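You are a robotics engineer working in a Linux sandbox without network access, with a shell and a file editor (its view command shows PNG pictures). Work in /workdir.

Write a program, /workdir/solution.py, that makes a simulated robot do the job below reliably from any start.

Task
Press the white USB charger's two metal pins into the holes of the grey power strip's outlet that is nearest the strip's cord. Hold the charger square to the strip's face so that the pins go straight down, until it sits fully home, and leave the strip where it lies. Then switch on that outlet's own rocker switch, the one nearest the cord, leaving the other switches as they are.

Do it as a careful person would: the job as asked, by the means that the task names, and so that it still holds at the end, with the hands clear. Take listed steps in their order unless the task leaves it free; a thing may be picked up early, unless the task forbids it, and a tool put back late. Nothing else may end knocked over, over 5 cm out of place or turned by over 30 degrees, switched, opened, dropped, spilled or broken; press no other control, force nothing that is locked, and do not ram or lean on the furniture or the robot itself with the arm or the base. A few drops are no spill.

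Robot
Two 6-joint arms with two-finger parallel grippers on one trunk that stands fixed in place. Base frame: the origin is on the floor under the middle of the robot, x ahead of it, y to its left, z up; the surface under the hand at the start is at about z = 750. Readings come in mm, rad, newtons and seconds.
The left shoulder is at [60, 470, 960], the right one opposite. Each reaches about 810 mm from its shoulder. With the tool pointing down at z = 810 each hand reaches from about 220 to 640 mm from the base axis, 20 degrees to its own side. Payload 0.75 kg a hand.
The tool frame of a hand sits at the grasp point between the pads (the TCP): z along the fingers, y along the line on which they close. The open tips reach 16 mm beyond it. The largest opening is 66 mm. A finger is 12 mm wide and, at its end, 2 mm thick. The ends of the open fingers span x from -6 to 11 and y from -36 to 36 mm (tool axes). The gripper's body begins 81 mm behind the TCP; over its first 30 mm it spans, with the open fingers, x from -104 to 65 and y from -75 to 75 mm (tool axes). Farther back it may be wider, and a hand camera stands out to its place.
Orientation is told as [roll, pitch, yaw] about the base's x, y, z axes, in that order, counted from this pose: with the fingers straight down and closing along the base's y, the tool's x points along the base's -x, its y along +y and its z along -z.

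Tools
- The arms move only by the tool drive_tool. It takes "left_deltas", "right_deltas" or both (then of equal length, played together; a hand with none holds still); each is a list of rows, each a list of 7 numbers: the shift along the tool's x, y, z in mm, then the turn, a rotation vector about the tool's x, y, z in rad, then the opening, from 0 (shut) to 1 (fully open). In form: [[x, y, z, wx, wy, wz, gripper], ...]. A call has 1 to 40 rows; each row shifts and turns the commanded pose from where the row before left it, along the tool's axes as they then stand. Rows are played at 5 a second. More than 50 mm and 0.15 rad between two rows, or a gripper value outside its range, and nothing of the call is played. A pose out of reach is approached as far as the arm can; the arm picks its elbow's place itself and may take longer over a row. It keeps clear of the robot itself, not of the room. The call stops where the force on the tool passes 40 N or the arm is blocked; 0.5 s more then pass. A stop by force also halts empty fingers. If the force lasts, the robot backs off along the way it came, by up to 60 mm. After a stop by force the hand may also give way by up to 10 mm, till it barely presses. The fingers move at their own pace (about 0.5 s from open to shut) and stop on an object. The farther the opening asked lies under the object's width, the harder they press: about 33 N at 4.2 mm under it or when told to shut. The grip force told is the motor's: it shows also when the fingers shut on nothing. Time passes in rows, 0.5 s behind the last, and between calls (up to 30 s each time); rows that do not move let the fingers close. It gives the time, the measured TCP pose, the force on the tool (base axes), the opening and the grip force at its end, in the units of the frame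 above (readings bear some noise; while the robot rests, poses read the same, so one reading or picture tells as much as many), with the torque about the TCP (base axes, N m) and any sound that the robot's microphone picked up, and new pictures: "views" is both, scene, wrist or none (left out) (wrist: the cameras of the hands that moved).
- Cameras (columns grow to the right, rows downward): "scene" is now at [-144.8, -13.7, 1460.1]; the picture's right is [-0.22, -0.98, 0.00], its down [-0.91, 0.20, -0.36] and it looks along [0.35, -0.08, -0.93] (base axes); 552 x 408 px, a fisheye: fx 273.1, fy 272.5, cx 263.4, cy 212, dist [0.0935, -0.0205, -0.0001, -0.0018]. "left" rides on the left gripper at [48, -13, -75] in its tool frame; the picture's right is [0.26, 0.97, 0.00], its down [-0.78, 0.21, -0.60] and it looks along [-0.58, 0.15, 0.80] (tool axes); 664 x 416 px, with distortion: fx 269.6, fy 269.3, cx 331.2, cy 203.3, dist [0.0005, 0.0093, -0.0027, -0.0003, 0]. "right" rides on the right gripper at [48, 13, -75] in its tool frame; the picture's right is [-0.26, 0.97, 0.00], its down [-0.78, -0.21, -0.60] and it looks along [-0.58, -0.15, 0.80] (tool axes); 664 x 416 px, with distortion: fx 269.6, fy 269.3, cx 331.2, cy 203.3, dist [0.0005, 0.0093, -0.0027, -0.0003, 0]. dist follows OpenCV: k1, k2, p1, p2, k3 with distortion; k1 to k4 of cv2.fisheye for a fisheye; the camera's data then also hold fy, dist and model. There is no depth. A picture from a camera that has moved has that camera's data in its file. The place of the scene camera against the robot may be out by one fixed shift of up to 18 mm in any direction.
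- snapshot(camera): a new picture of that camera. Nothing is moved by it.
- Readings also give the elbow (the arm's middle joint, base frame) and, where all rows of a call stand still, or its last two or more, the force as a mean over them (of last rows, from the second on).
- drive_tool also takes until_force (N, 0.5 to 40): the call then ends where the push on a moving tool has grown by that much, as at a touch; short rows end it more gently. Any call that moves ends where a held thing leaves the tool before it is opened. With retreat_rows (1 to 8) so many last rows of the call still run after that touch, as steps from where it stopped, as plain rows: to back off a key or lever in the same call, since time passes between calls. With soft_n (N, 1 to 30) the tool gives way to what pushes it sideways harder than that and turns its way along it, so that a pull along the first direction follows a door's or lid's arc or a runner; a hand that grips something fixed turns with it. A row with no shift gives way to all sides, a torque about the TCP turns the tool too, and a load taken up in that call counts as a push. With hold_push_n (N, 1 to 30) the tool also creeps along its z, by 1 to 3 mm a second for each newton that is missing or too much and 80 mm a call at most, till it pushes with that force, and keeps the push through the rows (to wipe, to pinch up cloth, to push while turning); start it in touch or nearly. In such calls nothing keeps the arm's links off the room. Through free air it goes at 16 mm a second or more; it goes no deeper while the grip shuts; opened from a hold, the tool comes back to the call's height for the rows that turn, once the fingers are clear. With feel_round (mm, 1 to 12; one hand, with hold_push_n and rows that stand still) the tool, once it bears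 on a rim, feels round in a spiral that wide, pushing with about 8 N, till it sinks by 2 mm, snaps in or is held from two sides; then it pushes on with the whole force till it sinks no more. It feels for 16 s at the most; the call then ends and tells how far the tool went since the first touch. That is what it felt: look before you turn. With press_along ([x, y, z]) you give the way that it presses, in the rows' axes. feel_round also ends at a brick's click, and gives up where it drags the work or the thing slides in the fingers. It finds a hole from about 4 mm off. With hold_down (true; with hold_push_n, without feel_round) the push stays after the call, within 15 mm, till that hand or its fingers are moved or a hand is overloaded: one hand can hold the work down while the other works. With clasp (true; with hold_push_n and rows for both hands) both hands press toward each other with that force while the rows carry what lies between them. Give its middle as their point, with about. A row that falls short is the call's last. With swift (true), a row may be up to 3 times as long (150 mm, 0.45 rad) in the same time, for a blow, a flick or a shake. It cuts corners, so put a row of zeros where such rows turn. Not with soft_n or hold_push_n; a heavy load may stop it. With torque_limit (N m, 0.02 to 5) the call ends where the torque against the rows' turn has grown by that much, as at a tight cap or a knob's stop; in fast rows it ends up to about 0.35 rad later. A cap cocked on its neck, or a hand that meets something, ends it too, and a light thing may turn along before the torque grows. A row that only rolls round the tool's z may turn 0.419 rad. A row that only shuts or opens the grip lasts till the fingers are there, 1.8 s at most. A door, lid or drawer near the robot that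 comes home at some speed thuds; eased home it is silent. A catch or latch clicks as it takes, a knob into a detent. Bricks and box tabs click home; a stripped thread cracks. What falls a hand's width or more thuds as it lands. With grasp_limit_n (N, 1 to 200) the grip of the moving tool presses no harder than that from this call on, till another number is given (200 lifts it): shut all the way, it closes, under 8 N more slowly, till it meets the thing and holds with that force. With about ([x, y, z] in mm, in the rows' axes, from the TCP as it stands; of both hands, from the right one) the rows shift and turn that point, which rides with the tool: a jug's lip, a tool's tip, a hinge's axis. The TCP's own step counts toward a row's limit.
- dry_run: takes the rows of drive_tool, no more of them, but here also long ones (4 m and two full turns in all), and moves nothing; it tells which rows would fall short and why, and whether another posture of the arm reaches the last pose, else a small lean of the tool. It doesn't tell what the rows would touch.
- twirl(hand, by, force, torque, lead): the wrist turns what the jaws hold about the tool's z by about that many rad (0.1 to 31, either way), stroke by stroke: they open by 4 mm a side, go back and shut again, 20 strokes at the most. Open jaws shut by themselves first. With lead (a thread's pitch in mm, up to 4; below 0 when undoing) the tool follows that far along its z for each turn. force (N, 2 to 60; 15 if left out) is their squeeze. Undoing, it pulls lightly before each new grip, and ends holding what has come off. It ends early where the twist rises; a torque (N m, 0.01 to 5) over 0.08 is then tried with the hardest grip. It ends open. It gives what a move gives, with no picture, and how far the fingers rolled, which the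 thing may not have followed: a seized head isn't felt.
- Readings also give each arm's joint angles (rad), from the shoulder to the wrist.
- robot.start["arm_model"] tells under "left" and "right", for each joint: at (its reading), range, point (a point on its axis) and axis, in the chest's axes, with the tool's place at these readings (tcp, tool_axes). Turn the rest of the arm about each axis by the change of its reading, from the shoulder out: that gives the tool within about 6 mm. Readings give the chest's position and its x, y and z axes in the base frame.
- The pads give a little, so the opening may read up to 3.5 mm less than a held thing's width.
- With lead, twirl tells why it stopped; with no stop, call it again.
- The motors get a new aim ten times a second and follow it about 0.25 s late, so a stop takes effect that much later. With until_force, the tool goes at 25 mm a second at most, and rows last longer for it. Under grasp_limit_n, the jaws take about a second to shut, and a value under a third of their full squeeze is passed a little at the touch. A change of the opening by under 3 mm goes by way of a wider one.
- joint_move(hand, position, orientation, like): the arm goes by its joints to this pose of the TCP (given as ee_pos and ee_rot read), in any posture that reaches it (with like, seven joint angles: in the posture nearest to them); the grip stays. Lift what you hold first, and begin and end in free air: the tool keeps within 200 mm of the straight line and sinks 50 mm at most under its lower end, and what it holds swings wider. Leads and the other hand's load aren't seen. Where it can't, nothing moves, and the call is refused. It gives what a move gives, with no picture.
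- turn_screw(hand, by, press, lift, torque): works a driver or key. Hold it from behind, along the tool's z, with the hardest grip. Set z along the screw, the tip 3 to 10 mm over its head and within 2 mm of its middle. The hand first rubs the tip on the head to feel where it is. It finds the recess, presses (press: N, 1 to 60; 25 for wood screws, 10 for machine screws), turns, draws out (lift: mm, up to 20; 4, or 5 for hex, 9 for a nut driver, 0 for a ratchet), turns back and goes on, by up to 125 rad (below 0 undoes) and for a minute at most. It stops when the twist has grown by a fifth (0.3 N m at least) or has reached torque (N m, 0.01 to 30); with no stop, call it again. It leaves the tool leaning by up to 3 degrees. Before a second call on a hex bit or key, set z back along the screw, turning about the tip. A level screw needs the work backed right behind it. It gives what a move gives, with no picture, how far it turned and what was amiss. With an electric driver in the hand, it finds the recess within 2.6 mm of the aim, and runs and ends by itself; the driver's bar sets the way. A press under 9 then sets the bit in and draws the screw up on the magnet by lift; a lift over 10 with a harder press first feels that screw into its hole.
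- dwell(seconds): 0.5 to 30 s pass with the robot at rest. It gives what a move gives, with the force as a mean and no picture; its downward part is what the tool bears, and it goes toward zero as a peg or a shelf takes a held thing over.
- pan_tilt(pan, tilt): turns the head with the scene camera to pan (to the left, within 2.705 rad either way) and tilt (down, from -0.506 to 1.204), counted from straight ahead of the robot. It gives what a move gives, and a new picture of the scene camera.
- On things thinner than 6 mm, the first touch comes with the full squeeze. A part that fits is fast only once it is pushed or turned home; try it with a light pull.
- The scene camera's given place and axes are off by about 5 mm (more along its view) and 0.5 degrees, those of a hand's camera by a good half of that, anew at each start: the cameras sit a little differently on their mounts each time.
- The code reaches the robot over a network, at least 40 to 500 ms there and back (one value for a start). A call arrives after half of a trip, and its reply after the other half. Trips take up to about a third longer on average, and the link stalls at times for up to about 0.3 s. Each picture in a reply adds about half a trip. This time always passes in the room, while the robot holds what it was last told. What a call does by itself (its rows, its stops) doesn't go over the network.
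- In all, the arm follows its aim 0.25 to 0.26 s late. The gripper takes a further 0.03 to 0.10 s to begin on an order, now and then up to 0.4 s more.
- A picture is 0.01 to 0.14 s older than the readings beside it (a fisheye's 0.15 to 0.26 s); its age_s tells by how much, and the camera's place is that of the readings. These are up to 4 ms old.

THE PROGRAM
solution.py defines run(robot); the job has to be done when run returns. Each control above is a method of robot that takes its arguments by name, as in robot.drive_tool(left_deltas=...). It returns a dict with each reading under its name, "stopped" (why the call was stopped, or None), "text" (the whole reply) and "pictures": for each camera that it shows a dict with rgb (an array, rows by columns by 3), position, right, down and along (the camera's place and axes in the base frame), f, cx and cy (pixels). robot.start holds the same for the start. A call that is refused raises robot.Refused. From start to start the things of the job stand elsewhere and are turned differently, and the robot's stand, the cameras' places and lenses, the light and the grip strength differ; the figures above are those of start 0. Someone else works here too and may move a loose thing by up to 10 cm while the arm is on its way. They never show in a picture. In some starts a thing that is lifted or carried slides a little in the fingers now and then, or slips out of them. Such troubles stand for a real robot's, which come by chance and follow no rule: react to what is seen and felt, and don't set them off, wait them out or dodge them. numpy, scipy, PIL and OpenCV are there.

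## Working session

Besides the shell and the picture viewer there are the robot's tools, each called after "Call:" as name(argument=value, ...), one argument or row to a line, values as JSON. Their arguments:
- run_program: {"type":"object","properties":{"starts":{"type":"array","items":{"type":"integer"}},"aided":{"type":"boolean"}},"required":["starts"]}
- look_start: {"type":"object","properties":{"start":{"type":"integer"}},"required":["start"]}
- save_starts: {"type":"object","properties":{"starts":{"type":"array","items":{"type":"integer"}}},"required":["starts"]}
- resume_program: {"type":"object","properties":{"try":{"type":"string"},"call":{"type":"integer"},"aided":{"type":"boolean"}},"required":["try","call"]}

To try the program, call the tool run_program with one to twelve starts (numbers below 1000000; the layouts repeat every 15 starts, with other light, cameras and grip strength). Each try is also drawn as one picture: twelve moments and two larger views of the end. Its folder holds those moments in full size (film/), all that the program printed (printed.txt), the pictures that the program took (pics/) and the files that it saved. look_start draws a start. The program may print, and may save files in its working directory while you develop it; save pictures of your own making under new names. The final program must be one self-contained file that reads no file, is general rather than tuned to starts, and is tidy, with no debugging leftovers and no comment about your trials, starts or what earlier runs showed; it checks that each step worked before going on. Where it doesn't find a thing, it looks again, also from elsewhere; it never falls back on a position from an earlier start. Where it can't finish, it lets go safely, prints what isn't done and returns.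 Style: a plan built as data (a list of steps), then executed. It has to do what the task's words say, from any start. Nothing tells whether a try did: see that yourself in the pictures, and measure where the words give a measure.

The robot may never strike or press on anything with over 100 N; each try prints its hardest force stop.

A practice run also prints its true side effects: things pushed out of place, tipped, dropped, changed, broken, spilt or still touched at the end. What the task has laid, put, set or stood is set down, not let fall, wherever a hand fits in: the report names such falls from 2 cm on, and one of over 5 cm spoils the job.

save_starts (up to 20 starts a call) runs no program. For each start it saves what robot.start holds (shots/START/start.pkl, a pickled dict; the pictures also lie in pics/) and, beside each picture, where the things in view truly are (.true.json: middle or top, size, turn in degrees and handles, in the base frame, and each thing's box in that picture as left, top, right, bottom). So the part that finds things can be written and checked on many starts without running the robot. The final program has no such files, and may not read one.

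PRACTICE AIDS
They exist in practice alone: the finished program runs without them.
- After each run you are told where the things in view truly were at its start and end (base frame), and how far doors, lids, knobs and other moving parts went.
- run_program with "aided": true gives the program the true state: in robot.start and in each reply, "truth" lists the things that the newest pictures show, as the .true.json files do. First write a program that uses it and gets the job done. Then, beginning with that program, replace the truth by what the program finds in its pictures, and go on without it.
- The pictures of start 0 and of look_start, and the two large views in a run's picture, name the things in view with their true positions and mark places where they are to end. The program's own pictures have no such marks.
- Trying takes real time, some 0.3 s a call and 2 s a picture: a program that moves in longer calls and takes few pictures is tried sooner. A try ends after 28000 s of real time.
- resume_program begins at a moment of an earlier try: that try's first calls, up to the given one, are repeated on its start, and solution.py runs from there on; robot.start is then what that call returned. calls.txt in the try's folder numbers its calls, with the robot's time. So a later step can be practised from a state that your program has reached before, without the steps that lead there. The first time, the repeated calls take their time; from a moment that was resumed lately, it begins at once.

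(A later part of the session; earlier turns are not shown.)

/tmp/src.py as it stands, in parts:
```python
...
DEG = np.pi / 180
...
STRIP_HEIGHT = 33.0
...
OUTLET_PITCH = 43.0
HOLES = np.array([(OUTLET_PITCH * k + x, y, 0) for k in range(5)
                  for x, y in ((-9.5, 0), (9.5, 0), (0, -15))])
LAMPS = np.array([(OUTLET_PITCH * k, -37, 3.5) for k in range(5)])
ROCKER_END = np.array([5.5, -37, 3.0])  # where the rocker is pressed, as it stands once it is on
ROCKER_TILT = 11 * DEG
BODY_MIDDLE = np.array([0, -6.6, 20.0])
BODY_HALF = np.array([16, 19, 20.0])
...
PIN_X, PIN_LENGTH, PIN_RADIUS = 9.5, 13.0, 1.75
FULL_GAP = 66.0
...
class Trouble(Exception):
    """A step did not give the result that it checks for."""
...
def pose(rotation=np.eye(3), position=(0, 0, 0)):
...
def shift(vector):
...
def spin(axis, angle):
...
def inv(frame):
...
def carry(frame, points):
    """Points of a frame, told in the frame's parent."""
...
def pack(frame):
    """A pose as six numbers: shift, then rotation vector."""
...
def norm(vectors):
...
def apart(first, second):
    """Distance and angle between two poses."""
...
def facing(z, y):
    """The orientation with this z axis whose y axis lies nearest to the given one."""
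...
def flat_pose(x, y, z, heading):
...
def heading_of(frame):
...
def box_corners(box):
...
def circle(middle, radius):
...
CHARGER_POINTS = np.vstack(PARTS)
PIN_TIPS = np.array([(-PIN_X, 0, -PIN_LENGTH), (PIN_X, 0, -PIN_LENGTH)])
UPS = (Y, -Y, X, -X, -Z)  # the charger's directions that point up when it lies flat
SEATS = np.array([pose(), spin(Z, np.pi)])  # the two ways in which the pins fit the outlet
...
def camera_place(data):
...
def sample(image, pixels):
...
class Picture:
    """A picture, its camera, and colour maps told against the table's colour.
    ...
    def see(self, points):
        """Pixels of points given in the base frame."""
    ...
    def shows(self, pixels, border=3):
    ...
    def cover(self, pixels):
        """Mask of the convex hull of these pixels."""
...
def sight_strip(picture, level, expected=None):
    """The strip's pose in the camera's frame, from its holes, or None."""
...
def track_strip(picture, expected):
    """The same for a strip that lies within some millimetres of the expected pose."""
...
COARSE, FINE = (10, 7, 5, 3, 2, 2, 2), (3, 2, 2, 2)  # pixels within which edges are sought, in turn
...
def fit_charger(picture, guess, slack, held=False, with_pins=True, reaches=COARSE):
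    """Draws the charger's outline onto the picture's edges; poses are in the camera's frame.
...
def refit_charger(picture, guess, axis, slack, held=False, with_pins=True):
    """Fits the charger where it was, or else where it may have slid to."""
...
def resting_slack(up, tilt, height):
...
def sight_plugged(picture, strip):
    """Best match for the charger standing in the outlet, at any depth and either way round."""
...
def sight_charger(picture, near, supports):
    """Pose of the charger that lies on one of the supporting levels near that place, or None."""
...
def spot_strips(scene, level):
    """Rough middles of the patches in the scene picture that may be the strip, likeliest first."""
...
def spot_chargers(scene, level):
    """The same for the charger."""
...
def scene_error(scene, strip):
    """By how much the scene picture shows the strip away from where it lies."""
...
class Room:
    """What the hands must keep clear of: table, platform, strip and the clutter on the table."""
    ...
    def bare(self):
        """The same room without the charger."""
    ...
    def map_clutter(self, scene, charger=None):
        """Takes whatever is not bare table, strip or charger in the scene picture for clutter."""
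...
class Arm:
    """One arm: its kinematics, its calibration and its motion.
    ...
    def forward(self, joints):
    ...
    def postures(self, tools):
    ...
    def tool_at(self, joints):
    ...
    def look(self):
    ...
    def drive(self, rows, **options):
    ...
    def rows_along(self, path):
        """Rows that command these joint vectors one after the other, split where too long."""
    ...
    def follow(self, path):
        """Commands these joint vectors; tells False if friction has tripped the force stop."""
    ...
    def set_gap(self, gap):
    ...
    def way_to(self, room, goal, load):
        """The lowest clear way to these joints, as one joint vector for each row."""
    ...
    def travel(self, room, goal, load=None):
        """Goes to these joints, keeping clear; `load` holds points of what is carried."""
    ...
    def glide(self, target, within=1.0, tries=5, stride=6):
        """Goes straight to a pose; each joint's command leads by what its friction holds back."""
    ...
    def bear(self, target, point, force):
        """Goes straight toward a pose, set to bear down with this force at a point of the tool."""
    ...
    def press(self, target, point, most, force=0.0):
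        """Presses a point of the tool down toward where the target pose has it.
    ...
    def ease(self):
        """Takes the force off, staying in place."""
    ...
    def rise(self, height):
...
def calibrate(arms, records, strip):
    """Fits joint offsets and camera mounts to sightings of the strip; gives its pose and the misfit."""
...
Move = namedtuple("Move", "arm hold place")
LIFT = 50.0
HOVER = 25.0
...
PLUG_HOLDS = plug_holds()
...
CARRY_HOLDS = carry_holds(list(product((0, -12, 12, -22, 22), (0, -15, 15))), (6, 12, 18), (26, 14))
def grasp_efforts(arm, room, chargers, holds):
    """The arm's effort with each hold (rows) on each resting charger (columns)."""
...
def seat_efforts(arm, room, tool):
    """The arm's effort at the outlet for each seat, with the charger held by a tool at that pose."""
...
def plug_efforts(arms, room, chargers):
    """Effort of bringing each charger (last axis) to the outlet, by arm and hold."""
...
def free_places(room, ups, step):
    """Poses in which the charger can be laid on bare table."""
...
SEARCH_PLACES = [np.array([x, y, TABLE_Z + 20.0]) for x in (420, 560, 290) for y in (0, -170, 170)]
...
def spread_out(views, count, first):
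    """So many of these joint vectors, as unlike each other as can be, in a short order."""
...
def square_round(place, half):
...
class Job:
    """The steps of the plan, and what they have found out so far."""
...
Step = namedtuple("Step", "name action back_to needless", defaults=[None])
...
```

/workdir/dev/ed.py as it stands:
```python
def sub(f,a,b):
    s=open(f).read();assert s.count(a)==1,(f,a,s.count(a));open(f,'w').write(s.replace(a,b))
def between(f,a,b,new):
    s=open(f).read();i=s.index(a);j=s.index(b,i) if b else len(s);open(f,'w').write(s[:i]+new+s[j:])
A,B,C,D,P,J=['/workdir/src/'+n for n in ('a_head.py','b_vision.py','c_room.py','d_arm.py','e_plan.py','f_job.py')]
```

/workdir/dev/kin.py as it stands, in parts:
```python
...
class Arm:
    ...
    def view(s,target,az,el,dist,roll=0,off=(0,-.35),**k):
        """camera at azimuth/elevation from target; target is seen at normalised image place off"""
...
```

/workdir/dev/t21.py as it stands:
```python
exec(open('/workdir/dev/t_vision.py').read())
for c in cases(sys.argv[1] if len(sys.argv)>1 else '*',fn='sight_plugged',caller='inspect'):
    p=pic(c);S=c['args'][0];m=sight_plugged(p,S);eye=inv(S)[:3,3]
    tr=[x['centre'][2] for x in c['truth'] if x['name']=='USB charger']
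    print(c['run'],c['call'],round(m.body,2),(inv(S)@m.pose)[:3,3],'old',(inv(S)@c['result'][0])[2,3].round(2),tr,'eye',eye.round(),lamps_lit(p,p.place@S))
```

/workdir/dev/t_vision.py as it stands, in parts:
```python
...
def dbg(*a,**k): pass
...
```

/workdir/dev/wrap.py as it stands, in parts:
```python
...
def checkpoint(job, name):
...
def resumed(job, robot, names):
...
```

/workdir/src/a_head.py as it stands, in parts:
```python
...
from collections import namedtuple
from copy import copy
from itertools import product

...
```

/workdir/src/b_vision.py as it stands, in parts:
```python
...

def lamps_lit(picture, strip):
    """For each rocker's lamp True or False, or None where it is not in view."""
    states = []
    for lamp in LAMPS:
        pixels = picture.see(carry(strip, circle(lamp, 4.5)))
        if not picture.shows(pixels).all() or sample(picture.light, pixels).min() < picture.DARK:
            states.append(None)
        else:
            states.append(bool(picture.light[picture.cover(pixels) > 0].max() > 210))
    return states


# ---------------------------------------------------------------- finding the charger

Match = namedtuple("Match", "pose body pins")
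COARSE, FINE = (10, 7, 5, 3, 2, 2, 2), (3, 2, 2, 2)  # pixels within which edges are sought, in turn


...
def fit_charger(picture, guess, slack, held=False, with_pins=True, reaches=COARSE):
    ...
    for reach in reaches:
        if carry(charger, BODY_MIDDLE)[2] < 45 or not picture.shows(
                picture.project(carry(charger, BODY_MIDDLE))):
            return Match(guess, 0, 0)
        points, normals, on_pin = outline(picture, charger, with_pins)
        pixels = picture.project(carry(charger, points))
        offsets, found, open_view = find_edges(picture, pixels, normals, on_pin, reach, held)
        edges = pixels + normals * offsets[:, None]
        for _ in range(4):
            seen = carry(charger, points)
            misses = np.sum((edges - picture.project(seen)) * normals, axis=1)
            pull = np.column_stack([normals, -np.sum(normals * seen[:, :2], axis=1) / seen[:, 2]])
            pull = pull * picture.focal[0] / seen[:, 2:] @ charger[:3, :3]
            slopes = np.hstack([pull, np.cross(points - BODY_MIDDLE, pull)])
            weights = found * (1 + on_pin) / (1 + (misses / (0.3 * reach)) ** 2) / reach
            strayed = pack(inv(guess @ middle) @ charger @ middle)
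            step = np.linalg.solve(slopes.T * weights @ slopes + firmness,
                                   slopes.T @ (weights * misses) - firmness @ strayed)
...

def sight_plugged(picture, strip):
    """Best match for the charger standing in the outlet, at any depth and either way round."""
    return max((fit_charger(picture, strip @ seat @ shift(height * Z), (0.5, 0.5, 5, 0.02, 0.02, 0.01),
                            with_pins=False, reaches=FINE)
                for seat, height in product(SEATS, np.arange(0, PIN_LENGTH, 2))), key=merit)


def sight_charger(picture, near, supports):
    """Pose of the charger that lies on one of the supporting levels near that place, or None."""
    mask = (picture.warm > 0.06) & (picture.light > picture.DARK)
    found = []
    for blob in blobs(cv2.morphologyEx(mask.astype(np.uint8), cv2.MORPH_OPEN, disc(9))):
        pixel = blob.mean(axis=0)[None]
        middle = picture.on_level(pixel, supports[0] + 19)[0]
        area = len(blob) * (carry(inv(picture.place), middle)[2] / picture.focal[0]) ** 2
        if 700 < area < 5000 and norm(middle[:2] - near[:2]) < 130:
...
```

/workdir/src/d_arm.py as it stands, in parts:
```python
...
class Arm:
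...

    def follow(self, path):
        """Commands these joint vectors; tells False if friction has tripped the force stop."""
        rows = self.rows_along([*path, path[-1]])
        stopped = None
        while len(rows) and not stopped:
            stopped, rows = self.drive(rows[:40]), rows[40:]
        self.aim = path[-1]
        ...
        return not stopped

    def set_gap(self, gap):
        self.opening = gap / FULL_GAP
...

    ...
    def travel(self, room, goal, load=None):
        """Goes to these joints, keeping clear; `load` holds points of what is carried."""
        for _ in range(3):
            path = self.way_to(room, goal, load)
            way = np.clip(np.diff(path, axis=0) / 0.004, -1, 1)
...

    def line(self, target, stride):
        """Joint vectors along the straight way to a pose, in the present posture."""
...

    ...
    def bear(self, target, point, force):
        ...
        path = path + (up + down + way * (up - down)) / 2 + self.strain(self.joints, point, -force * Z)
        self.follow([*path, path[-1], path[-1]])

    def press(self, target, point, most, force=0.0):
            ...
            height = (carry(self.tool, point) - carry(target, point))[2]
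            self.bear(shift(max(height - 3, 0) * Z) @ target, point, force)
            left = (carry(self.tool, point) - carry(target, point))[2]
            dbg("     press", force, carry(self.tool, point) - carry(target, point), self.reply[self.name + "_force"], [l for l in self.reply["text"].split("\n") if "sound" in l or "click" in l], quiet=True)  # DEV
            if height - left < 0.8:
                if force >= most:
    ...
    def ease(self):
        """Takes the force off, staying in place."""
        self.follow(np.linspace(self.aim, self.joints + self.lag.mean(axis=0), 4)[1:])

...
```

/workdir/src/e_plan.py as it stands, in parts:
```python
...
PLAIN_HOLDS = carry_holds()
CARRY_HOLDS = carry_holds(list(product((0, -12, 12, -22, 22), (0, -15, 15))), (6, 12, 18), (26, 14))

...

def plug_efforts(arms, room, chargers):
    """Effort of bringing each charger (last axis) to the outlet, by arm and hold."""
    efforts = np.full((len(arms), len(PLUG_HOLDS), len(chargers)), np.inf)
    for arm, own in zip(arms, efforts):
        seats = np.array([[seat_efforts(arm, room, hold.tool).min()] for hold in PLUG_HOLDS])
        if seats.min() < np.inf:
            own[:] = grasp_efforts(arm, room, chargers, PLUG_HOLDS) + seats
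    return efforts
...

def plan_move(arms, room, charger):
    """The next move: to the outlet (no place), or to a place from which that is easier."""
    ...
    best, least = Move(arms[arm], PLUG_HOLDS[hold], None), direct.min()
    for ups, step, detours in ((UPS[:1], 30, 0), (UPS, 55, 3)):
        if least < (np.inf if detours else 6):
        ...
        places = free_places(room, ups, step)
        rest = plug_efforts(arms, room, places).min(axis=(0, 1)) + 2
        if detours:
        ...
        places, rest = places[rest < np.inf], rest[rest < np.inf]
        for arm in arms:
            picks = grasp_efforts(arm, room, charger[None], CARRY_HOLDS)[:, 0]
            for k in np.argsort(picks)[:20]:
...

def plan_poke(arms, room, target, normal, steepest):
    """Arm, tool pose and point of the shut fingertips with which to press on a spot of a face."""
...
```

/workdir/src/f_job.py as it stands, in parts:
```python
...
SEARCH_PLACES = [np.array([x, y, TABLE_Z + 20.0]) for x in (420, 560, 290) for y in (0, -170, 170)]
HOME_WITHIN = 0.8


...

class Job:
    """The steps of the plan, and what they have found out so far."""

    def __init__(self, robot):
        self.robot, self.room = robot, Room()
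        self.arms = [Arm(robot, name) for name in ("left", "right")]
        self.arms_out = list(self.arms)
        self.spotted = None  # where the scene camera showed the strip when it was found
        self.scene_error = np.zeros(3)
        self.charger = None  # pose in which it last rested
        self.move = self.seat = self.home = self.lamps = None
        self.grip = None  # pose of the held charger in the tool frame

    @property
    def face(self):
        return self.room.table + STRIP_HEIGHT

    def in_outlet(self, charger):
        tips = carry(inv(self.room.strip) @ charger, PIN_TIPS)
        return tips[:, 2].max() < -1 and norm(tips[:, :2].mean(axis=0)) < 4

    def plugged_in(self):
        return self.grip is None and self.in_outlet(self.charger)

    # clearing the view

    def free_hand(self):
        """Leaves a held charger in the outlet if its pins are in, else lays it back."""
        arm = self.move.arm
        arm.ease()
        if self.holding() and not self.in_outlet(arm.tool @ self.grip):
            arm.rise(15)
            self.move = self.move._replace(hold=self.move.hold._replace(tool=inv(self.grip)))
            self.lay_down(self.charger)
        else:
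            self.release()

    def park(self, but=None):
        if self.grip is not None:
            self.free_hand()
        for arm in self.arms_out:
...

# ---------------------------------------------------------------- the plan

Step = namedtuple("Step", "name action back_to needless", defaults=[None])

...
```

```bash
cd /workdir; cat > /tmp/e.py <<'E'
exec(open('/workdir/dev/ed.py').read())
between(B,'def lamps_lit','# ---------------------------------------------------------------- finding the charger','''def lamp_lit(picture, strip):
    """Whether the lamp in the outlet's own rocker shines, or None if it is not in view."""
    pixels = picture.see(carry(strip, circle(LAMPS[0], 4.5)))
    if not picture.shows(pixels).all() or sample(picture.fingers, pixels).any():
        return None
    between = LAMPS[:4] * (1, 1, 0) + OUTLET_PITCH / 2 * X
    face = sample(picture.light, picture.see(carry(strip, between))).max()
    dbg("lamp", picture.light[picture.cover(pixels) > 0].max(), face, quiet=True)  # DEV
    return bool(picture.light[picture.cover(pixels) > 0].max() > min(1.55 * face, 235))


''')
between(D,'    def follow(','    def set_gap','''    def follow(self, path, pressing=False):
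        """Commands these joint vectors; tells False if that was cut short in a harmless way.

        Harmless are a force stop while pressing or with the arm stretched, and a row that falls
        short as the wrist passes through straight, where the calls are kept short.
        """
        rows = self.rows_along([*path, path[-1]])
        straight = abs(np.array(path)[:, 4]).min() < 0.12
        for part in np.array_split(rows, np.ceil(len(rows) / (8 if straight else 40))):
            stopped = self.drive(part) or ("out of reach" in self.reply["text"] and "out of reach")
            if stopped:
                dbg("STOPPED", stopped, self.joints, self.tool[:3, 3])  # DEV
                self.aim = self.joints
                if ("force" in stopped and (pressing or self.joints[2] < self.STRETCHED)
                        or "reach" in stopped and straight):
                    return False
                raise Trouble(f"the {self.name} arm fell short: {stopped}")
        self.aim = path[-1]
        distance, angle = apart(self.forward(self.aim), self.forward(self.joints))
        if distance > 70 or angle > 10 * DEG:
            self.aim = self.joints
            raise Trouble(f"the {self.name} arm is not where it was sent")
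        return True

''')
sub(D,'''        for _ in range(3):
            path = self.way_to(room, goal, load)''','''        for _ in range(4):
            path = self.way_to(room, goal, load)''')
sub(D,'''    def line(self, target''','''    def hover(self, room, tool, gap, rise, load=None):
        """Goes to so far above a pose, in a posture from which it can come straight down to it."""
        effort, joints = self.effort(room, tool[None], gap, rise)
        if effort[0] == np.inf:
            raise Trouble(f"there is no room for the {self.name} hand there")
        self.travel(room, joints[0], load)

    def line(self, target''')
sub(D,'''        self.follow([*path, path[-1], path[-1]])
''','''        return self.follow([*path, path[-1], path[-1]], pressing=True)
''')
sub(D,'''            self.bear(shift(max(height - 3, 0) * Z) @ target, point, force)
''','''            if not self.bear(shift(max(height - 3, 0) * Z) @ target, point, force):
                return
''')
sub(D,'''self.reply[self.name + "_force"], [l for l in self.reply["text"].split("\\n") if "sound" in l or "click" in l], quiet=True)''','''self.reply[self.name + "_force"], [l for l in self.reply["text"].split("\\n") if "heard" in l], quiet=True)''')
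sub(D,'''        self.follow(np.linspace(self.aim, self.joints + self.lag.mean(axis=0), 4)[1:])''','''        self.follow(np.linspace(self.aim, self.joints + self.lag.mean(axis=0), 4)[1:], pressing=True)''')
# planner
sub(P,'''def plug_efforts(arms, room, chargers):
    """Effort of bringing each charger (last axis) to the outlet, by arm and hold."""
    efforts = np.full((len(arms), len(PLUG_HOLDS), len(chargers)), np.inf)
    for arm, own in zip(arms, efforts):
        seats = np.array([[seat_efforts(arm, room, hold.tool).min()] for hold in PLUG_HOLDS])
        if seats.min() < np.inf:
            own[:] = grasp_efforts(arm, room, chargers, PLUG_HOLDS) + seats''','''def plug_efforts(arms, room, chargers, holds):
    """Effort of bringing each charger (last axis) to the outlet, by arm and hold."""
    efforts = np.full((len(arms), len(holds), len(chargers)), np.inf)
    for arm, own in zip(arms, efforts):
        seats = np.array([[seat_efforts(arm, room, hold.tool).min()] for hold in holds])
        if seats.min() < np.inf:
            own[:] = grasp_efforts(arm, room, chargers, holds) + seats''')
between(P,'def plan_move','    for ups, step','''def shunning(holds, failed):
    """The holds, with more drawback for those that are like the ones that failed."""
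    tools = np.array([hold.tool for hold in holds])
    likeness = sum((np.exp(-apart(tools, hold.tool)[1] / (6 * DEG)) for hold in failed),
                   np.zeros(len(holds)))
    return [hold._replace(drawback=hold.drawback + like / 2) for hold, like in zip(holds, likeness)]


def plan_move(arms, room, charger, failed):
    """The next move: to the outlet (no place), or to a place from which that is easier."""
    plugs, carries = shunning(PLUG_HOLDS, failed), shunning(CARRY_HOLDS, failed)
    direct = plug_efforts(arms, room, charger[None], plugs)[..., 0]
    arm, hold = np.unravel_index(direct.argmin(), direct.shape)
    best, least = Move(arms[arm], plugs[hold], None), direct.min()
''')
sub(P,'plug_efforts(arms, room, places).min','plug_efforts(arms, room, places, plugs).min')
s=open(P).read();i=s.index('        for arm in arms:\n            picks');s=s[:i]+s[i:].replace('CARRY_HOLDS','carries');open(P,'w').write(s)
sub(P,'''def plan_poke(''','''def plan_return(arm, room, hold, charger):
    """Where to lay back a charger that was taken from this pose: there, or on the table near by."""
    places = free_places(room, UPS, 40)
    if carry(charger, CHARGER_POINTS)[:, 2].min() < room.table + 5:
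        places = np.concatenate([charger[None], places])
    distance, angle = apart(charger, places)
    efforts = grasp_efforts(arm, room, places, [hold])[0] + distance / 60 + angle
    if efforts.min() == np.inf:
        raise Trouble("there is no place to lay the charger back")
    return places[efforts.argmin()]


def plan_poke(''')

between(J,'class Job:','# ---------------------------------------------------------------- the plan','''class Job:
    """The steps of the plan, and what they have found out so far."""

    def __init__(self, robot):
        self.robot, self.room = robot, Room()
        self.arms = [Arm(robot, name) for name in ("left", "right")]
        self.arms_out = list(self.arms)
        self.calibrated = False
        self.charger = None  # pose in which it last rested
        self.grip = None  # pose of the held charger in the tool frame
        self.move = self.seat = self.home = None
        self.failed_holds, self.misses = [], 0

    @property
    def face(self):
        return self.room.table + STRIP_HEIGHT

    def depth(self, charger):
        """How deep the pins of a charger at this pose are in the outlet's holes."""
        tips = carry(inv(self.room.strip) @ charger, PIN_TIPS)
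        return -tips[:, 2].max() if norm(tips[:, :2].mean(axis=0)) < 4 else 0

    def plugged_in(self):
        return self.grip is None and self.depth(self.charger) > 1

    def is_calibrated(self):
        return self.calibrated

    # clearing the view

    def free_hand(self):
        """Leaves a held charger in the outlet if its pins are well in, else lays it back."""
        arm, hold, _ = self.move
        arm.ease()
        if self.holding() and self.depth(arm.tool @ self.grip) < FIRM_DEPTH:
            arm.rise(20)
            self.lay_down(plan_return(arm, self.room, hold, self.charger))
        else:
            self.release()

    def park(self, but=None):
        if self.grip is not None:
            self.free_hand()
        for arm in self.arms_out:
            if arm is not but:
                rest = shift((300, -450 * arm.sign, 1035)) @ facing(-Z, Y)
                if arm.tool[2, 3] < self.face + 40:
                    arm.rise(LIFT)
                arm.travel(self.room, arm.postures(rest)[0])
                arm.follow([arm.joints])
        if but and but not in self.arms_out:
            but.drive(np.zeros((1, 6)))
            but.aim = but.joints
        self.arms_out = [but] if but else []

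    def set_down_here(self):
        if self.grip is not None:
            arm = self.move.arm
            arm.press(shift((self.room.table - arm.tool[2, 3]) * Z) @ arm.tool, np.zeros(3), 1.5)
            arm.ease()
            self.release()

    def give_up(self):
        """Lets go safely and draws the hands back, as far as that can be done."""
        for action in (self.park, self.set_down_here, self.park):
            with suppress(Trouble, self.robot.Refused):
                action()

    # looking

    def scene(self):
        self.park()
        data = self.robot.pan_tilt(pan=0, tilt=1.0)["pictures"]["scene"]
        return Picture(data, camera_place(data))

    def pictures_of(self, points, elevations, distances, good=None):
        """Hand camera pictures of these points, from unlike places, by the nearer arm first.

        `good` tells which of several camera positions will do.
        """
        arms = sorted(self.arms, key=lambda arm: norm(arm.shoulder - points.mean(axis=0)))
        taken = 0
        for farther, arm in product((0, 70), arms):
            views = arm.views(self.room, points, elevations, np.add(distances, farther))
            if good:
                views = views[good(carry(arm.tool_at(views), arm.mount[:3, 3]))]
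            if len(views) and taken < 4:
                self.park(but=arm)
                arm.set_gap(FULL_GAP)
                for joints in spread_out(views, 2, np.median(views, axis=0)):
                    arm.travel(self.room, joints)
                    taken += 1
                    yield arm.look()

    def find_strip(self):
        scene, before = self.scene(), self.room.strip
        self.room.strip = None
        self.room.map_clutter(scene)
        places = spot_strips(scene, self.face - STRIP_HEIGHT / 2)[:2]
        places += [] if before is None else [carry(before, HOLES.mean(axis=0))]
        for place in places + SEARCH_PLACES:
            for picture in self.pictures_of(square_round(place, 40), (60, 75), (260, 300)):
                sighting = sight_strip(picture, self.face, before)
                if sighting is not None:
                    strip = picture.place @ sighting.pose
                    unmoved = before is not None and apart(before, strip)[0] < 15
                    dbg("strip", sighting.holes.sum(), strip[:3, 3], unmoved, quiet=True)  # DEV
                    if sighting.holes.sum() >= (9 if unmoved else 13 if self.home is None else 12):
                        self.note_strip(strip)
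                        return
        raise Trouble("the strip was not found")

    def note_strip(self, strip):
        self.room.strip = flat_pose(*strip[:2, 3], self.face, heading_of(strip))

    def calibrate_arms(self):
        records, holes = [], carry(self.room.strip, HOLES)
        for arm in self.arms_out + [arm for arm in self.arms if arm not in self.arms_out]:
            views = arm.views(self.room, holes, (40, 55, 70), (180, 225, 280))
            if len(views):
                self.park(but=arm)
                arm.set_gap(FULL_GAP)
                for joints in spread_out(views, 6, arm.joints):
                    arm.travel(self.room, joints)
                    sighting = sight_strip(arm.look(), self.face, self.room.strip)
                    if sighting is not None and sighting.holes.sum() >= 11:
                        records.append((arm, arm.joints, sighting))
        if len(records) < 5:
            raise Trouble("the strip was seen too seldom")
        strip, misfit = calibrate(self.arms, records, self.room.strip)
        dbg("calibrated", len(records), "misfit", misfit, "strip", strip[:3, 3], heading_of(strip) / DEG)  # DEV
        for arm in self.arms: dbg(arm.name, arm.offsets / DEG, pack(inv(arm.given_mount) @ arm.mount) / (1, 1, 1, DEG, DEG, DEG), quiet=True)  # DEV
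        if misfit > 6:
            for arm in self.arms:
                arm.offsets, arm.mount = np.zeros(6), arm.given_mount
            raise Trouble("the views of the strip do not agree")
        self.room.strip, self.room.table = strip, strip[2, 3] - STRIP_HEIGHT
        self.calibrated = True

    def find_charger(self):
        scene = self.scene()
        scene.place = shift(-scene_error(scene, self.room.strip)) @ scene.place
        self.room.map_clutter(scene)
        places = spot_chargers(scene, self.room.table + 19)[:3]
        if self.charger is not None:
            places.insert(0 if self.plugged_in() else 1, carry(self.charger, BODY_MIDDLE))
        for place in places + SEARCH_PLACES:
            for picture in self.pictures_of(square_round(place, 22), (65, 78), (170, 210)):
                charger = self.charger_in(picture, place)
                if charger is not None:
                    dbg("charger", carry(charger, BODY_MIDDLE), "up", charger[2, :3], "pins", -charger[:3, 2], "scene", place)  # DEV
                    self.charger = self.room.charger = charger
                    self.room.map_clutter(scene, charger)
                    return
        raise Trouble("the charger was not found")

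    def charger_in(self, picture, place):
        if norm((place - self.room.strip[:3, 3])[:2]) < 60:
            match = sight_plugged(picture, inv(picture.place) @ self.room.strip, 2.0)
            dbg("plugged?", match.body, self.depth(picture.place @ match.pose), show=(picture, match.pose))  # DEV
            if match.body > 0.8 and self.depth(picture.place @ match.pose) > 1:
                return picture.place @ match.pose
        return sight_charger(picture, place, (self.room.table, self.face))

    # carrying

    def follow_charger(self, arm):
        """Checks from near by that the charger still lies there, and refines its pose."""
        picture, up = arm.look(), self.charger[2, :3]
        guess = inv(picture.place) @ self.charger
        match = refit_charger(picture, guess, up, resting_slack(up, 0.02, 2.0))
        dbg("near look", match.body, match.pins, pack(inv(guess) @ match.pose) / (1, 1, 1, DEG, DEG, DEG), show=(picture, match.pose))  # DEV
        distance, angle = apart(guess @ shift(BODY_MIDDLE), match.pose @ shift(BODY_MIDDLE))
        if match.body < 0.62 or distance > 12 or angle > 12 * DEG:
            raise Trouble("the charger no longer lies where it was")
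        self.charger = picture.place @ match.pose

    def holding(self):
        return self.move.arm.opening == 0 and self.move.arm.gap > 2 * BODY_HALF[0] - 7

    def check_grip(self, pins_out=True):
        """Finds how the charger sits in the fingers now; gives the picture."""
        arm = self.move.arm
        picture = arm.look()
        if not self.holding():
            raise Trouble("the charger is not between the fingers")
        guess, closing = inv(arm.mount) @ self.grip, np.round(self.move.hold.tool[:3, 1])
        if pins_out:
            match = refit_charger(picture, guess, closing, (6, 6, 6, 0.2, 0.1, 0.1), held=True)
        else:
            match = fit_charger(picture, guess, (0.3, 0.3, 3, 0.005, 0.005, 0.005), held=True,
                                with_pins=False, reaches=NEAR)
        dbg("grip", arm.gap, match.body, match.pins, pack(self.move.hold.tool @ arm.mount @ match.pose) / (1, 1, 1, DEG, DEG, DEG), show=(picture, match.pose))  # DEV
        if match.body < 0.62:
            raise Trouble("the charger can't be made out in the fingers")
        self.grip = arm.mount @ match.pose
        return picture

    def take(self):
        arm, hold, _ = self.move
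        self.failed_holds.append(hold)
        self.park(but=arm)
        arm.set_gap(hold.gap)
        self.room.charger = self.charger
        arm.hover(self.room, self.charger @ hold.tool, hold.gap, LIFT)
        for height in (LIFT, 20):
            arm.glide(shift(height * Z) @ self.charger @ hold.tool, within=2)
            self.follow_charger(arm)
        arm.glide(self.charger @ hold.tool, within=1.5)
        self.grip, self.room.charger = inv(arm.tool) @ self.charger, None
        arm.set_gap(0)
        if not self.holding():
            raise Trouble("the fingers have missed the charger")
        arm.rise(25)
        self.check_grip()

    def bring_over(self, charger, rise):
        """Carries the charger to so far above this pose."""
        arm, hold, _ = self.move
        arm.hover(self.room, charger @ hold.tool, arm.gap, rise, carry(self.grip, CHARGER_POINTS[::10]))

    def release(self):
        arm, hold, _ = self.move
        self.charger = arm.tool @ self.grip
        self.room.charger, self.grip = self.charger if self.holding() else None, None
        arm.set_gap(hold.gap)
        arm.rise(LIFT)

    def lay_down(self, place):
        arm, hold, _ = self.move
        self.bring_over(place, 30)
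        with suppress(Trouble):
            self.check_grip()
        if self.holding():
            tool = place @ hold.tool
            spare = carry(tool @ self.grip, CHARGER_POINTS)[:, 2].min() - self.room.table
            arm.glide(shift((7 - spare) * Z) @ tool, within=3, tries=3)
            arm.press(shift((-2 - spare) * Z) @ tool, np.zeros(3), 1.5)
            arm.ease()
        self.release()

    def lay_handy(self):
        for _ in range(5):
            self.move = plan_move(self.arms, self.room.bare(), self.charger, self.failed_holds)
            dbg("move", self.move.arm.name, (self.charger @ self.move.hold.tool)[:3, 2], self.move.hold.gap, self.move.hold.drawback, None if self.move.place is None else (carry(self.move.place, BODY_MIDDLE), -self.move.place[:3, 2]))  # DEV
            if self.move.place is None:
                return
            self.take()
            self.lay_down(self.move.place)
            self.find_charger()
        raise Trouble("the charger does not come to lie handy")

    # plugging in

    def check_slide(self):
        """Checks that the camera can still see pins and holes, and the arm reach the outlet."""
        arm, hold, _ = self.move
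        distance, angle = apart(hold.tool, inv(self.grip))
        if distance > 4 or angle > 4 * DEG:
            eye = carry(inv(self.grip), arm.mount[:3, 3])
            dbg("slid", distance, angle / DEG, eye, seat_efforts(arm, self.room, inv(self.grip)))  # DEV
            if not 15 < eye[2] < 62 or seat_efforts(arm, self.room, inv(self.grip))[self.seat] == np.inf:
                raise Trouble("the charger has slid too far in the fingers")

    def bring_to_outlet(self):
        arm, hold, _ = self.move
        self.seat = seat_efforts(arm, self.room, hold.tool).argmin()
        self.check_slide()
        self.bring_over(self.room.strip @ SEATS[self.seat], PIN_LENGTH + HOVER)

    def sight_outlet(self, anew=False):
        """Looks at pins and holes, and notes where the charger's home is."""
        picture = self.check_grip()
        self.check_slide()
        sighting = track_strip(picture, self.room.strip)
        if sighting is None:
            raise Trouble("the strip is not seen where it was")
        if anew:
            other = sight_strip(picture, self.face)
            if not sighting.holes[:3].any() or other and other.holes.sum() > sighting.holes.sum() + 1:
                raise Trouble("the outlet is not seen where it was")
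        strip = picture.place @ sighting.pose
        dbg("outlet", sighting.holes.sum(), pack(inv(self.room.strip) @ strip) / (1, 1, 1, DEG, DEG, DEG), show=(picture, inv(self.move.arm.mount) @ self.grip, sighting.pose))  # DEV
        self.note_strip(strip)
        self.home = strip @ SEATS[self.seat] @ shift((0, 1.5, -1.5)[self.misses % 3] * Y)
        dbg("   tips", self.tips().mean(axis=0), pack(inv(self.home) @ self.move.arm.tool @ self.grip)[3:] / DEG)  # DEV

    def tips(self):
        """Where each pin's tip is, counted from the mouth of its hole."""
        return carry(inv(self.home) @ self.move.arm.tool @ self.grip, PIN_TIPS) - PIN_TIPS * (1, 1, 0)

    def tool_for(self, height):
        """The tool's pose that holds the charger square and this far above its home."""
        return self.home @ shift(height * Z) @ inv(self.grip)

    def steer_pins(self):
        arm = self.move.arm
        self.sight_outlet()
        arm.glide(self.tool_for(PIN_LENGTH + 11), within=1.5)
        self.sight_outlet(anew=True)
        for allowed in (0.9, 1.3, 1.8, 2.5):
            for height in (7, 5):
                if self.tips()[:, 2].min() > height + 1:
                    arm.glide(self.tool_for(PIN_LENGTH + height), within=0.7, tries=1)
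            arm.glide(self.tool_for(PIN_LENGTH + 3), within=0.7)
            if self.tips()[:, 2].min() < 0:
                arm.rise(8)
            self.sight_outlet()
            if norm(self.tips()[:, :2]).max() < allowed and self.tips()[:, 2].max() < 6:
                return
        raise Trouble("the pins do not come to stand over the holes")

    def push(self, least, most):
        """Presses the held charger straight down; gives the depth that its pins have reached."""
        self.move.arm.press(self.tool_for(-1), self.grip[:3, 3], most, least)
        self.check_grip(pins_out=False)
        dbg("   depth", self.tips().mean(axis=0))  # DEV
        return -self.tips()[:, 2].max()

    def set_pins(self):
        with suppress(Trouble):
            if self.push(0, 6) > 2:
                return
        self.misses += 1
        self.move.arm.ease()
        self.move.arm.rise(20)
        raise Trouble("the pins did not find the holes")

    def press_in(self):
        depth = self.push(6, 14)
        if depth < PIN_LENGTH - 0.7:
            depth = self.push(16, 19)
        self.move.arm.ease()
        if depth < FIRM_DEPTH:
            raise Trouble("the pins do not go into the outlet")
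        self.release()

    # pressing with the fingertips

    def inspect(self):
        """Looks from the rockers' side; gives the charger's height over home and the lamp's state."""
        def good(eyes):
            eyes = carry(inv(strip), eyes)
            return (eyes[:, 1] < -70) & (eyes[:, 2] < 1.6 * norm(eyes[:, :2]))

        strip = self.room.strip
        points = carry(strip, np.vstack([HOLES, LAMPS, box_corners(((-16, -26, 40), (16, 26, 40)))]))
        for picture in self.pictures_of(points, (35, 45, 55), (170, 200, 240, 280), good):
            sighting = track_strip(picture, strip)
            if sighting is not None and sighting.holes.sum() >= 9:
                match = sight_plugged(picture, sighting.pose, 0.3)
                sitting = inv(sighting.pose) @ match.pose
                lit = lamp_lit(picture, picture.place @ sighting.pose)
                dbg("inspect", sighting.holes.sum(), pack(inv(strip) @ picture.place @ sighting.pose) / (1, 1, 1, DEG, DEG, DEG), match.body, sitting[:3, 3], lit, show=(picture, match.pose, sighting.pose))  # DEV
                if match.body > 0.7 and lit is not None:
                    self.note_strip(picture.place @ sighting.pose)
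                    self.charger = self.room.charger = self.room.strip @ sitting
                    return sitting[2, 3], lit
        raise Trouble("the charger is not seen in the outlet")

    def poke(self, spot, normal, force, steepest):
        """Presses with the shut fingertips on a spot of a face, both told in the strip frame."""
        strip = self.room.strip
        arm, tool, point = plan_poke(self.arms, self.room, carry(strip, spot), strip[:3, :3] @ normal,
                                     steepest)
        self.park(but=arm)
        arm.set_gap(0)
        arm.hover(self.room, shift(9 * Z) @ tool, 0.0, LIFT)
        arm.glide(shift(25 * Z) @ tool, within=2)
        picture = arm.look()
        match = refit_charger(picture, inv(picture.place) @ self.charger, Z,
                              (3, 3, 0.5, 0.01, 0.01, 0.02), with_pins=False)
        moved = (picture.place @ match.pose - self.charger)[:3, 3] * (1, 1, 0)
        dbg("before poke", match.body, moved, show=(picture, match.pose, inv(picture.place) @ strip))  # DEV
        if match.body < 0.55 or norm(moved) > 5:
            raise Trouble("the strip is no longer where it was")
        tool = shift(moved) @ tool
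        arm.glide(shift(7 * Z) @ tool, within=1)
        arm.press(shift(-1 * Z) @ tool, point, force)
        dbg("poked", carry(inv(strip) @ arm.tool, point))  # DEV
        arm.ease()
        arm.rise(LIFT)

    def seat_fully(self):
        for allowed, force in ((1.2, 16), (1.8, 22), (2.4, None)):
            if self.inspect()[0] < allowed:
                return
            if force:
                back = carry(inv(self.room.strip) @ self.charger, (0, -3, 2 * BODY_HALF[2]))
                self.poke(back * (1, 1, 0) + 2 * BODY_HALF[2] * Z, Z, force, 30)
        raise Trouble("the charger does not go fully home")

    def switch_on(self):
        for force in (6, 10, 15):
            self.poke(ROCKER_END, spin(Y, ROCKER_TILT)[:3, 2], force, 50)
            if self.inspect()[1]:
                return
        raise Trouble("the outlet's lamp stays dark")


''')
sub(J,'HOME_WITHIN = 0.8\n','FIRM_DEPTH = 5.0  # with its pins this deep in the outlet, the charger stands by itself\n')
between(J,'Step = namedtuple',None,'''Step = namedtuple("Step", "name action needless back_to", defaults=[None, "find the strip"])

PLAN = [
    Step("find the strip", Job.find_strip),
    Step("calibrate the arms", Job.calibrate_arms, Job.is_calibrated),
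    Step("find the charger", Job.find_charger),
    Step("lay the charger handy", Job.lay_handy, Job.plugged_in),
    Step("take the charger", Job.take, Job.plugged_in),
    Step("bring it to the outlet", Job.bring_to_outlet, Job.plugged_in),
    Step("steer the pins over the holes", Job.steer_pins, Job.plugged_in),
    Step("set the pins into the holes", Job.set_pins, Job.plugged_in, "steer the pins over the holes"),
    Step("press the charger in", Job.press_in, Job.plugged_in),
    Step("see that it sits fully home", Job.seat_fully),
    Step("switch the outlet on", Job.switch_on),
    Step("withdraw the hands", Job.park, back_to="withdraw the hands"),
]
MOST_TROUBLES = 14


def run(robot):
    job = Job(robot)
    names, at, troubles = [step.name for step in PLAN], 0, 0
    job, at = resumed(job, robot, names)  # DEV
    while at < len(PLAN):
        step = PLAN[at]
        if checkpoint(job, step.name): return  # DEV
        try:
            if not (step.needless and step.needless(job)):
                step.action(job)
            at += 1
        except (Trouble, robot.Refused) as trouble:
            print(f"{step.name}: {trouble}")
            dbg("TROUBLE", trouble, quiet=True)  # DEV
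            troubles += 1
            if troubles == MOST_TROUBLES:
                job.give_up()
                print("Not done:", "; ".join(names[at:]))
                return
            at = names.index(step.back_to)
''')
sub(A,'from copy import copy\n','from contextlib import suppress\nfrom copy import copy\n')
sub(B,'''COARSE, FINE = (10, 7, 5, 3, 2, 2, 2), (3, 2, 2, 2)  # pixels within which edges are sought, in turn
''','''FINE = (3, 2, 2, 2)  # pixels within which edges are sought, in turn
NEAR, COARSE = (3, 3, 3, *FINE), (10, 7, 5, 3, 2, 2, 2)
''')
between(B,'def sight_plugged','def sight_charger','''def sight_plugged(picture, strip, play):
    """Best match for the charger standing in the outlet, at any depth and either way round."""
    slack = (play, play, 5, 0.02, 0.02, 0.01)
    best = max((fit_charger(picture, strip @ seat @ shift(height * Z), slack, with_pins=False,
                            reaches=FINE)
                for seat, height in product(SEATS, np.arange(0, PIN_LENGTH, 2))), key=merit)
    return best


''')
E
python3 /tmp/e.py; sed -i 's/sight_plugged(p,S)/sight_plugged(p,S,0.3)/; s/lamps_lit(p/lamp_lit(p/' dev/t21.py; python3 dev/t21.py | cut -c1-120
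```

```text
011_start0 122 0.82 [ 0.48  0.1  -0.77] old -0.39 [797.0] eye [  21. -146.  149.] False
011_start0 156 0.98 [ 0.25 -0.12 -0.42] old -0.27 [797.0] eye [ -55. -171.  208.] True
011_start3 134 0.94 [ 0.18 -0.17 -0.37] old -0.23 [797.0] eye [ -23. -156.  176.] False
011_start3 157 0.94 [ 0.32 -0.14 -0.54] old -0.35 [796.0] eye [ -22. -157.  172.] True
011_start7 157 1.0 [-0.17 -0.16 -0.57] old -0.18 [797.0] eye [-102. -122.  202.] False
011_start7 187 1.0 [-0.23 -0.22  0.55] old -0.13 [797.0] eye [-102. -121.  204.] True
012_start19 310 0.94 [ 0.47 -0.35 -0.5 ] old -0.31 [796.0] eye [ -50. -137.  177.] False
012_start19 327 0.96 [ 0.38 -0.28 -0.47] old -0.6 [796.0] eye [ -46. -131.  236.] True
012_start20 155 0.93 [ 0.19 -0.19 -1.07] old -0.73 [797.0] eye [ -62. -114.  247.] False
012_start20 183 0.9 [ 0.14 -0.29 -0.54] old -0.47 [797.0] eye [ -60. -114.  247.] True
012_start21 125 1.0 [ 0.02  0.02 -0.4 ] old -0.43 [796.0] eye [  68. -145.  204.] False
012_start21 144 1.0 [ 0.22 -0.07 -0.19] old -0.19 [796.0] eye [  70. -148.  155.] True
012_start23 153 0.88 [ 0.14 -0.29 -0.26] old -0.03 [796.0] eye [-108. -112.  206.] False
012_start23 173 0.85 [ 0.19 -0.39 -0.21] old -0.2 [796.0] eye [-110. -112.  210.] True
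012_start24 122 0.96 [-0.26 -0.21 -0.16] old -0.76 [797.0] eye [-85. -74. 238.] False
012_start24 150 0.96 [ 0.06 -0.18 -0.69] old -0.79 [797.0] eye [-87. -75. 238.] True
012_start25 415 0.94 [ 0.28 -0.28 -0.25] old -0.41 [797.0] eye [-81. -84. 239.] False
012_start25 442 0.97 [ 0.14 -0.28 -0.32] old 0.23 [797.0] eye [-76. -87. 243.] True
012_start27 147 0.98 [ 0.24 -0.21  0.21] old 0.05 [796.0] eye [ -81. -143.  208.] False
012_start27 168 0.99 [ 0.3  -0.28 -0.25] old -0.34 [796.0] eye [ -83. -147.  207.] True
012_start28 104 0.91 [ 0.16 -0.01  2.29] old 3.78 [800.0] eye [  47. -208.  205.] False
012_start28 129 0.96 [ 0.04 -0.02 -0.39] old -0.37 [796.0] eye [ -73. -155.  205.] False
012_start28 154 0.94 [ 0.15  0.02 -0.37] old 0.49 [796.0] eye [  52. -210.  205.] True
012_start29 140 1.0 [0.12 0.06 0.85] old 0.7 [796.0] eye [ 148. -120.  153.] False
012_start29 142 1.0 [0.2  0.21 1.02] old 0.96 [796.0] eye [175. -81. 208.] False
012_start29 212 0.91 [0.51 0.5  0.27] old -0.25 [796.0] eye [ 149. -122.  155.] False
012_start29 214 0.84 [0.16 0.52 0.15] old -0.1 [796.0] eye [178. -83. 210.] False
012_start29 233 0.84 [0.3  0.49 0.15] old 1.0 [796.0] eye [179. -83. 210.] True
```

```bash
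cd /workdir; ls; wc -l src/*.py; cat dev/build.py
```

```text
cases
dev
pics
runs
shots
solution.py
src
start0
  177 src/a_head.py
  400 src/b_vision.py
  115 src/c_room.py
  357 src/d_arm.py
  143 src/e_plan.py
  463 src/f_job.py
 1655 total
"""build.py [--final] [--quiet] [--state FILE] [--stop STEP] [--exp FILE]"""
import sys,glob,base64,zlib,pickle,argparse
ap=argparse.ArgumentParser();ap.add_argument('--final',action='store_true');ap.add_argument('--quiet',action='store_true')
ap.add_argument('--state');ap.add_argument('--stop');ap.add_argument('--exp');a=ap.parse_args()
src=''.join(open(f).read() for f in sorted(glob.glob('/workdir/src/?_*.py')))
if a.final:
    src=''.join(l for l in src.splitlines(True) if not l.rstrip().endswith('# DEV'))
else:
    blob,call='',0
    if a.state:
        raw=open(a.state,'rb').read();st=pickle.loads(raw);call=st['call'];blob=base64.b64encode(zlib.compress(raw)).decode()
        print('resume at call',call,'step',st['step'])
    src+=f"\n\nRESUME_STATE={blob!r}\nRESUME_CALL={call}\nSTOP_AT={a.stop!r}\nVERBOSE={not a.quiet}\n"
    src+=open(a.exp).read() if a.exp else "def experiment(job): pass\n"
    src+=open('/workdir/dev/wrap.py').read()
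compile(src,'solution.py','exec')
open('/workdir/solution.py','w').write(src)
```

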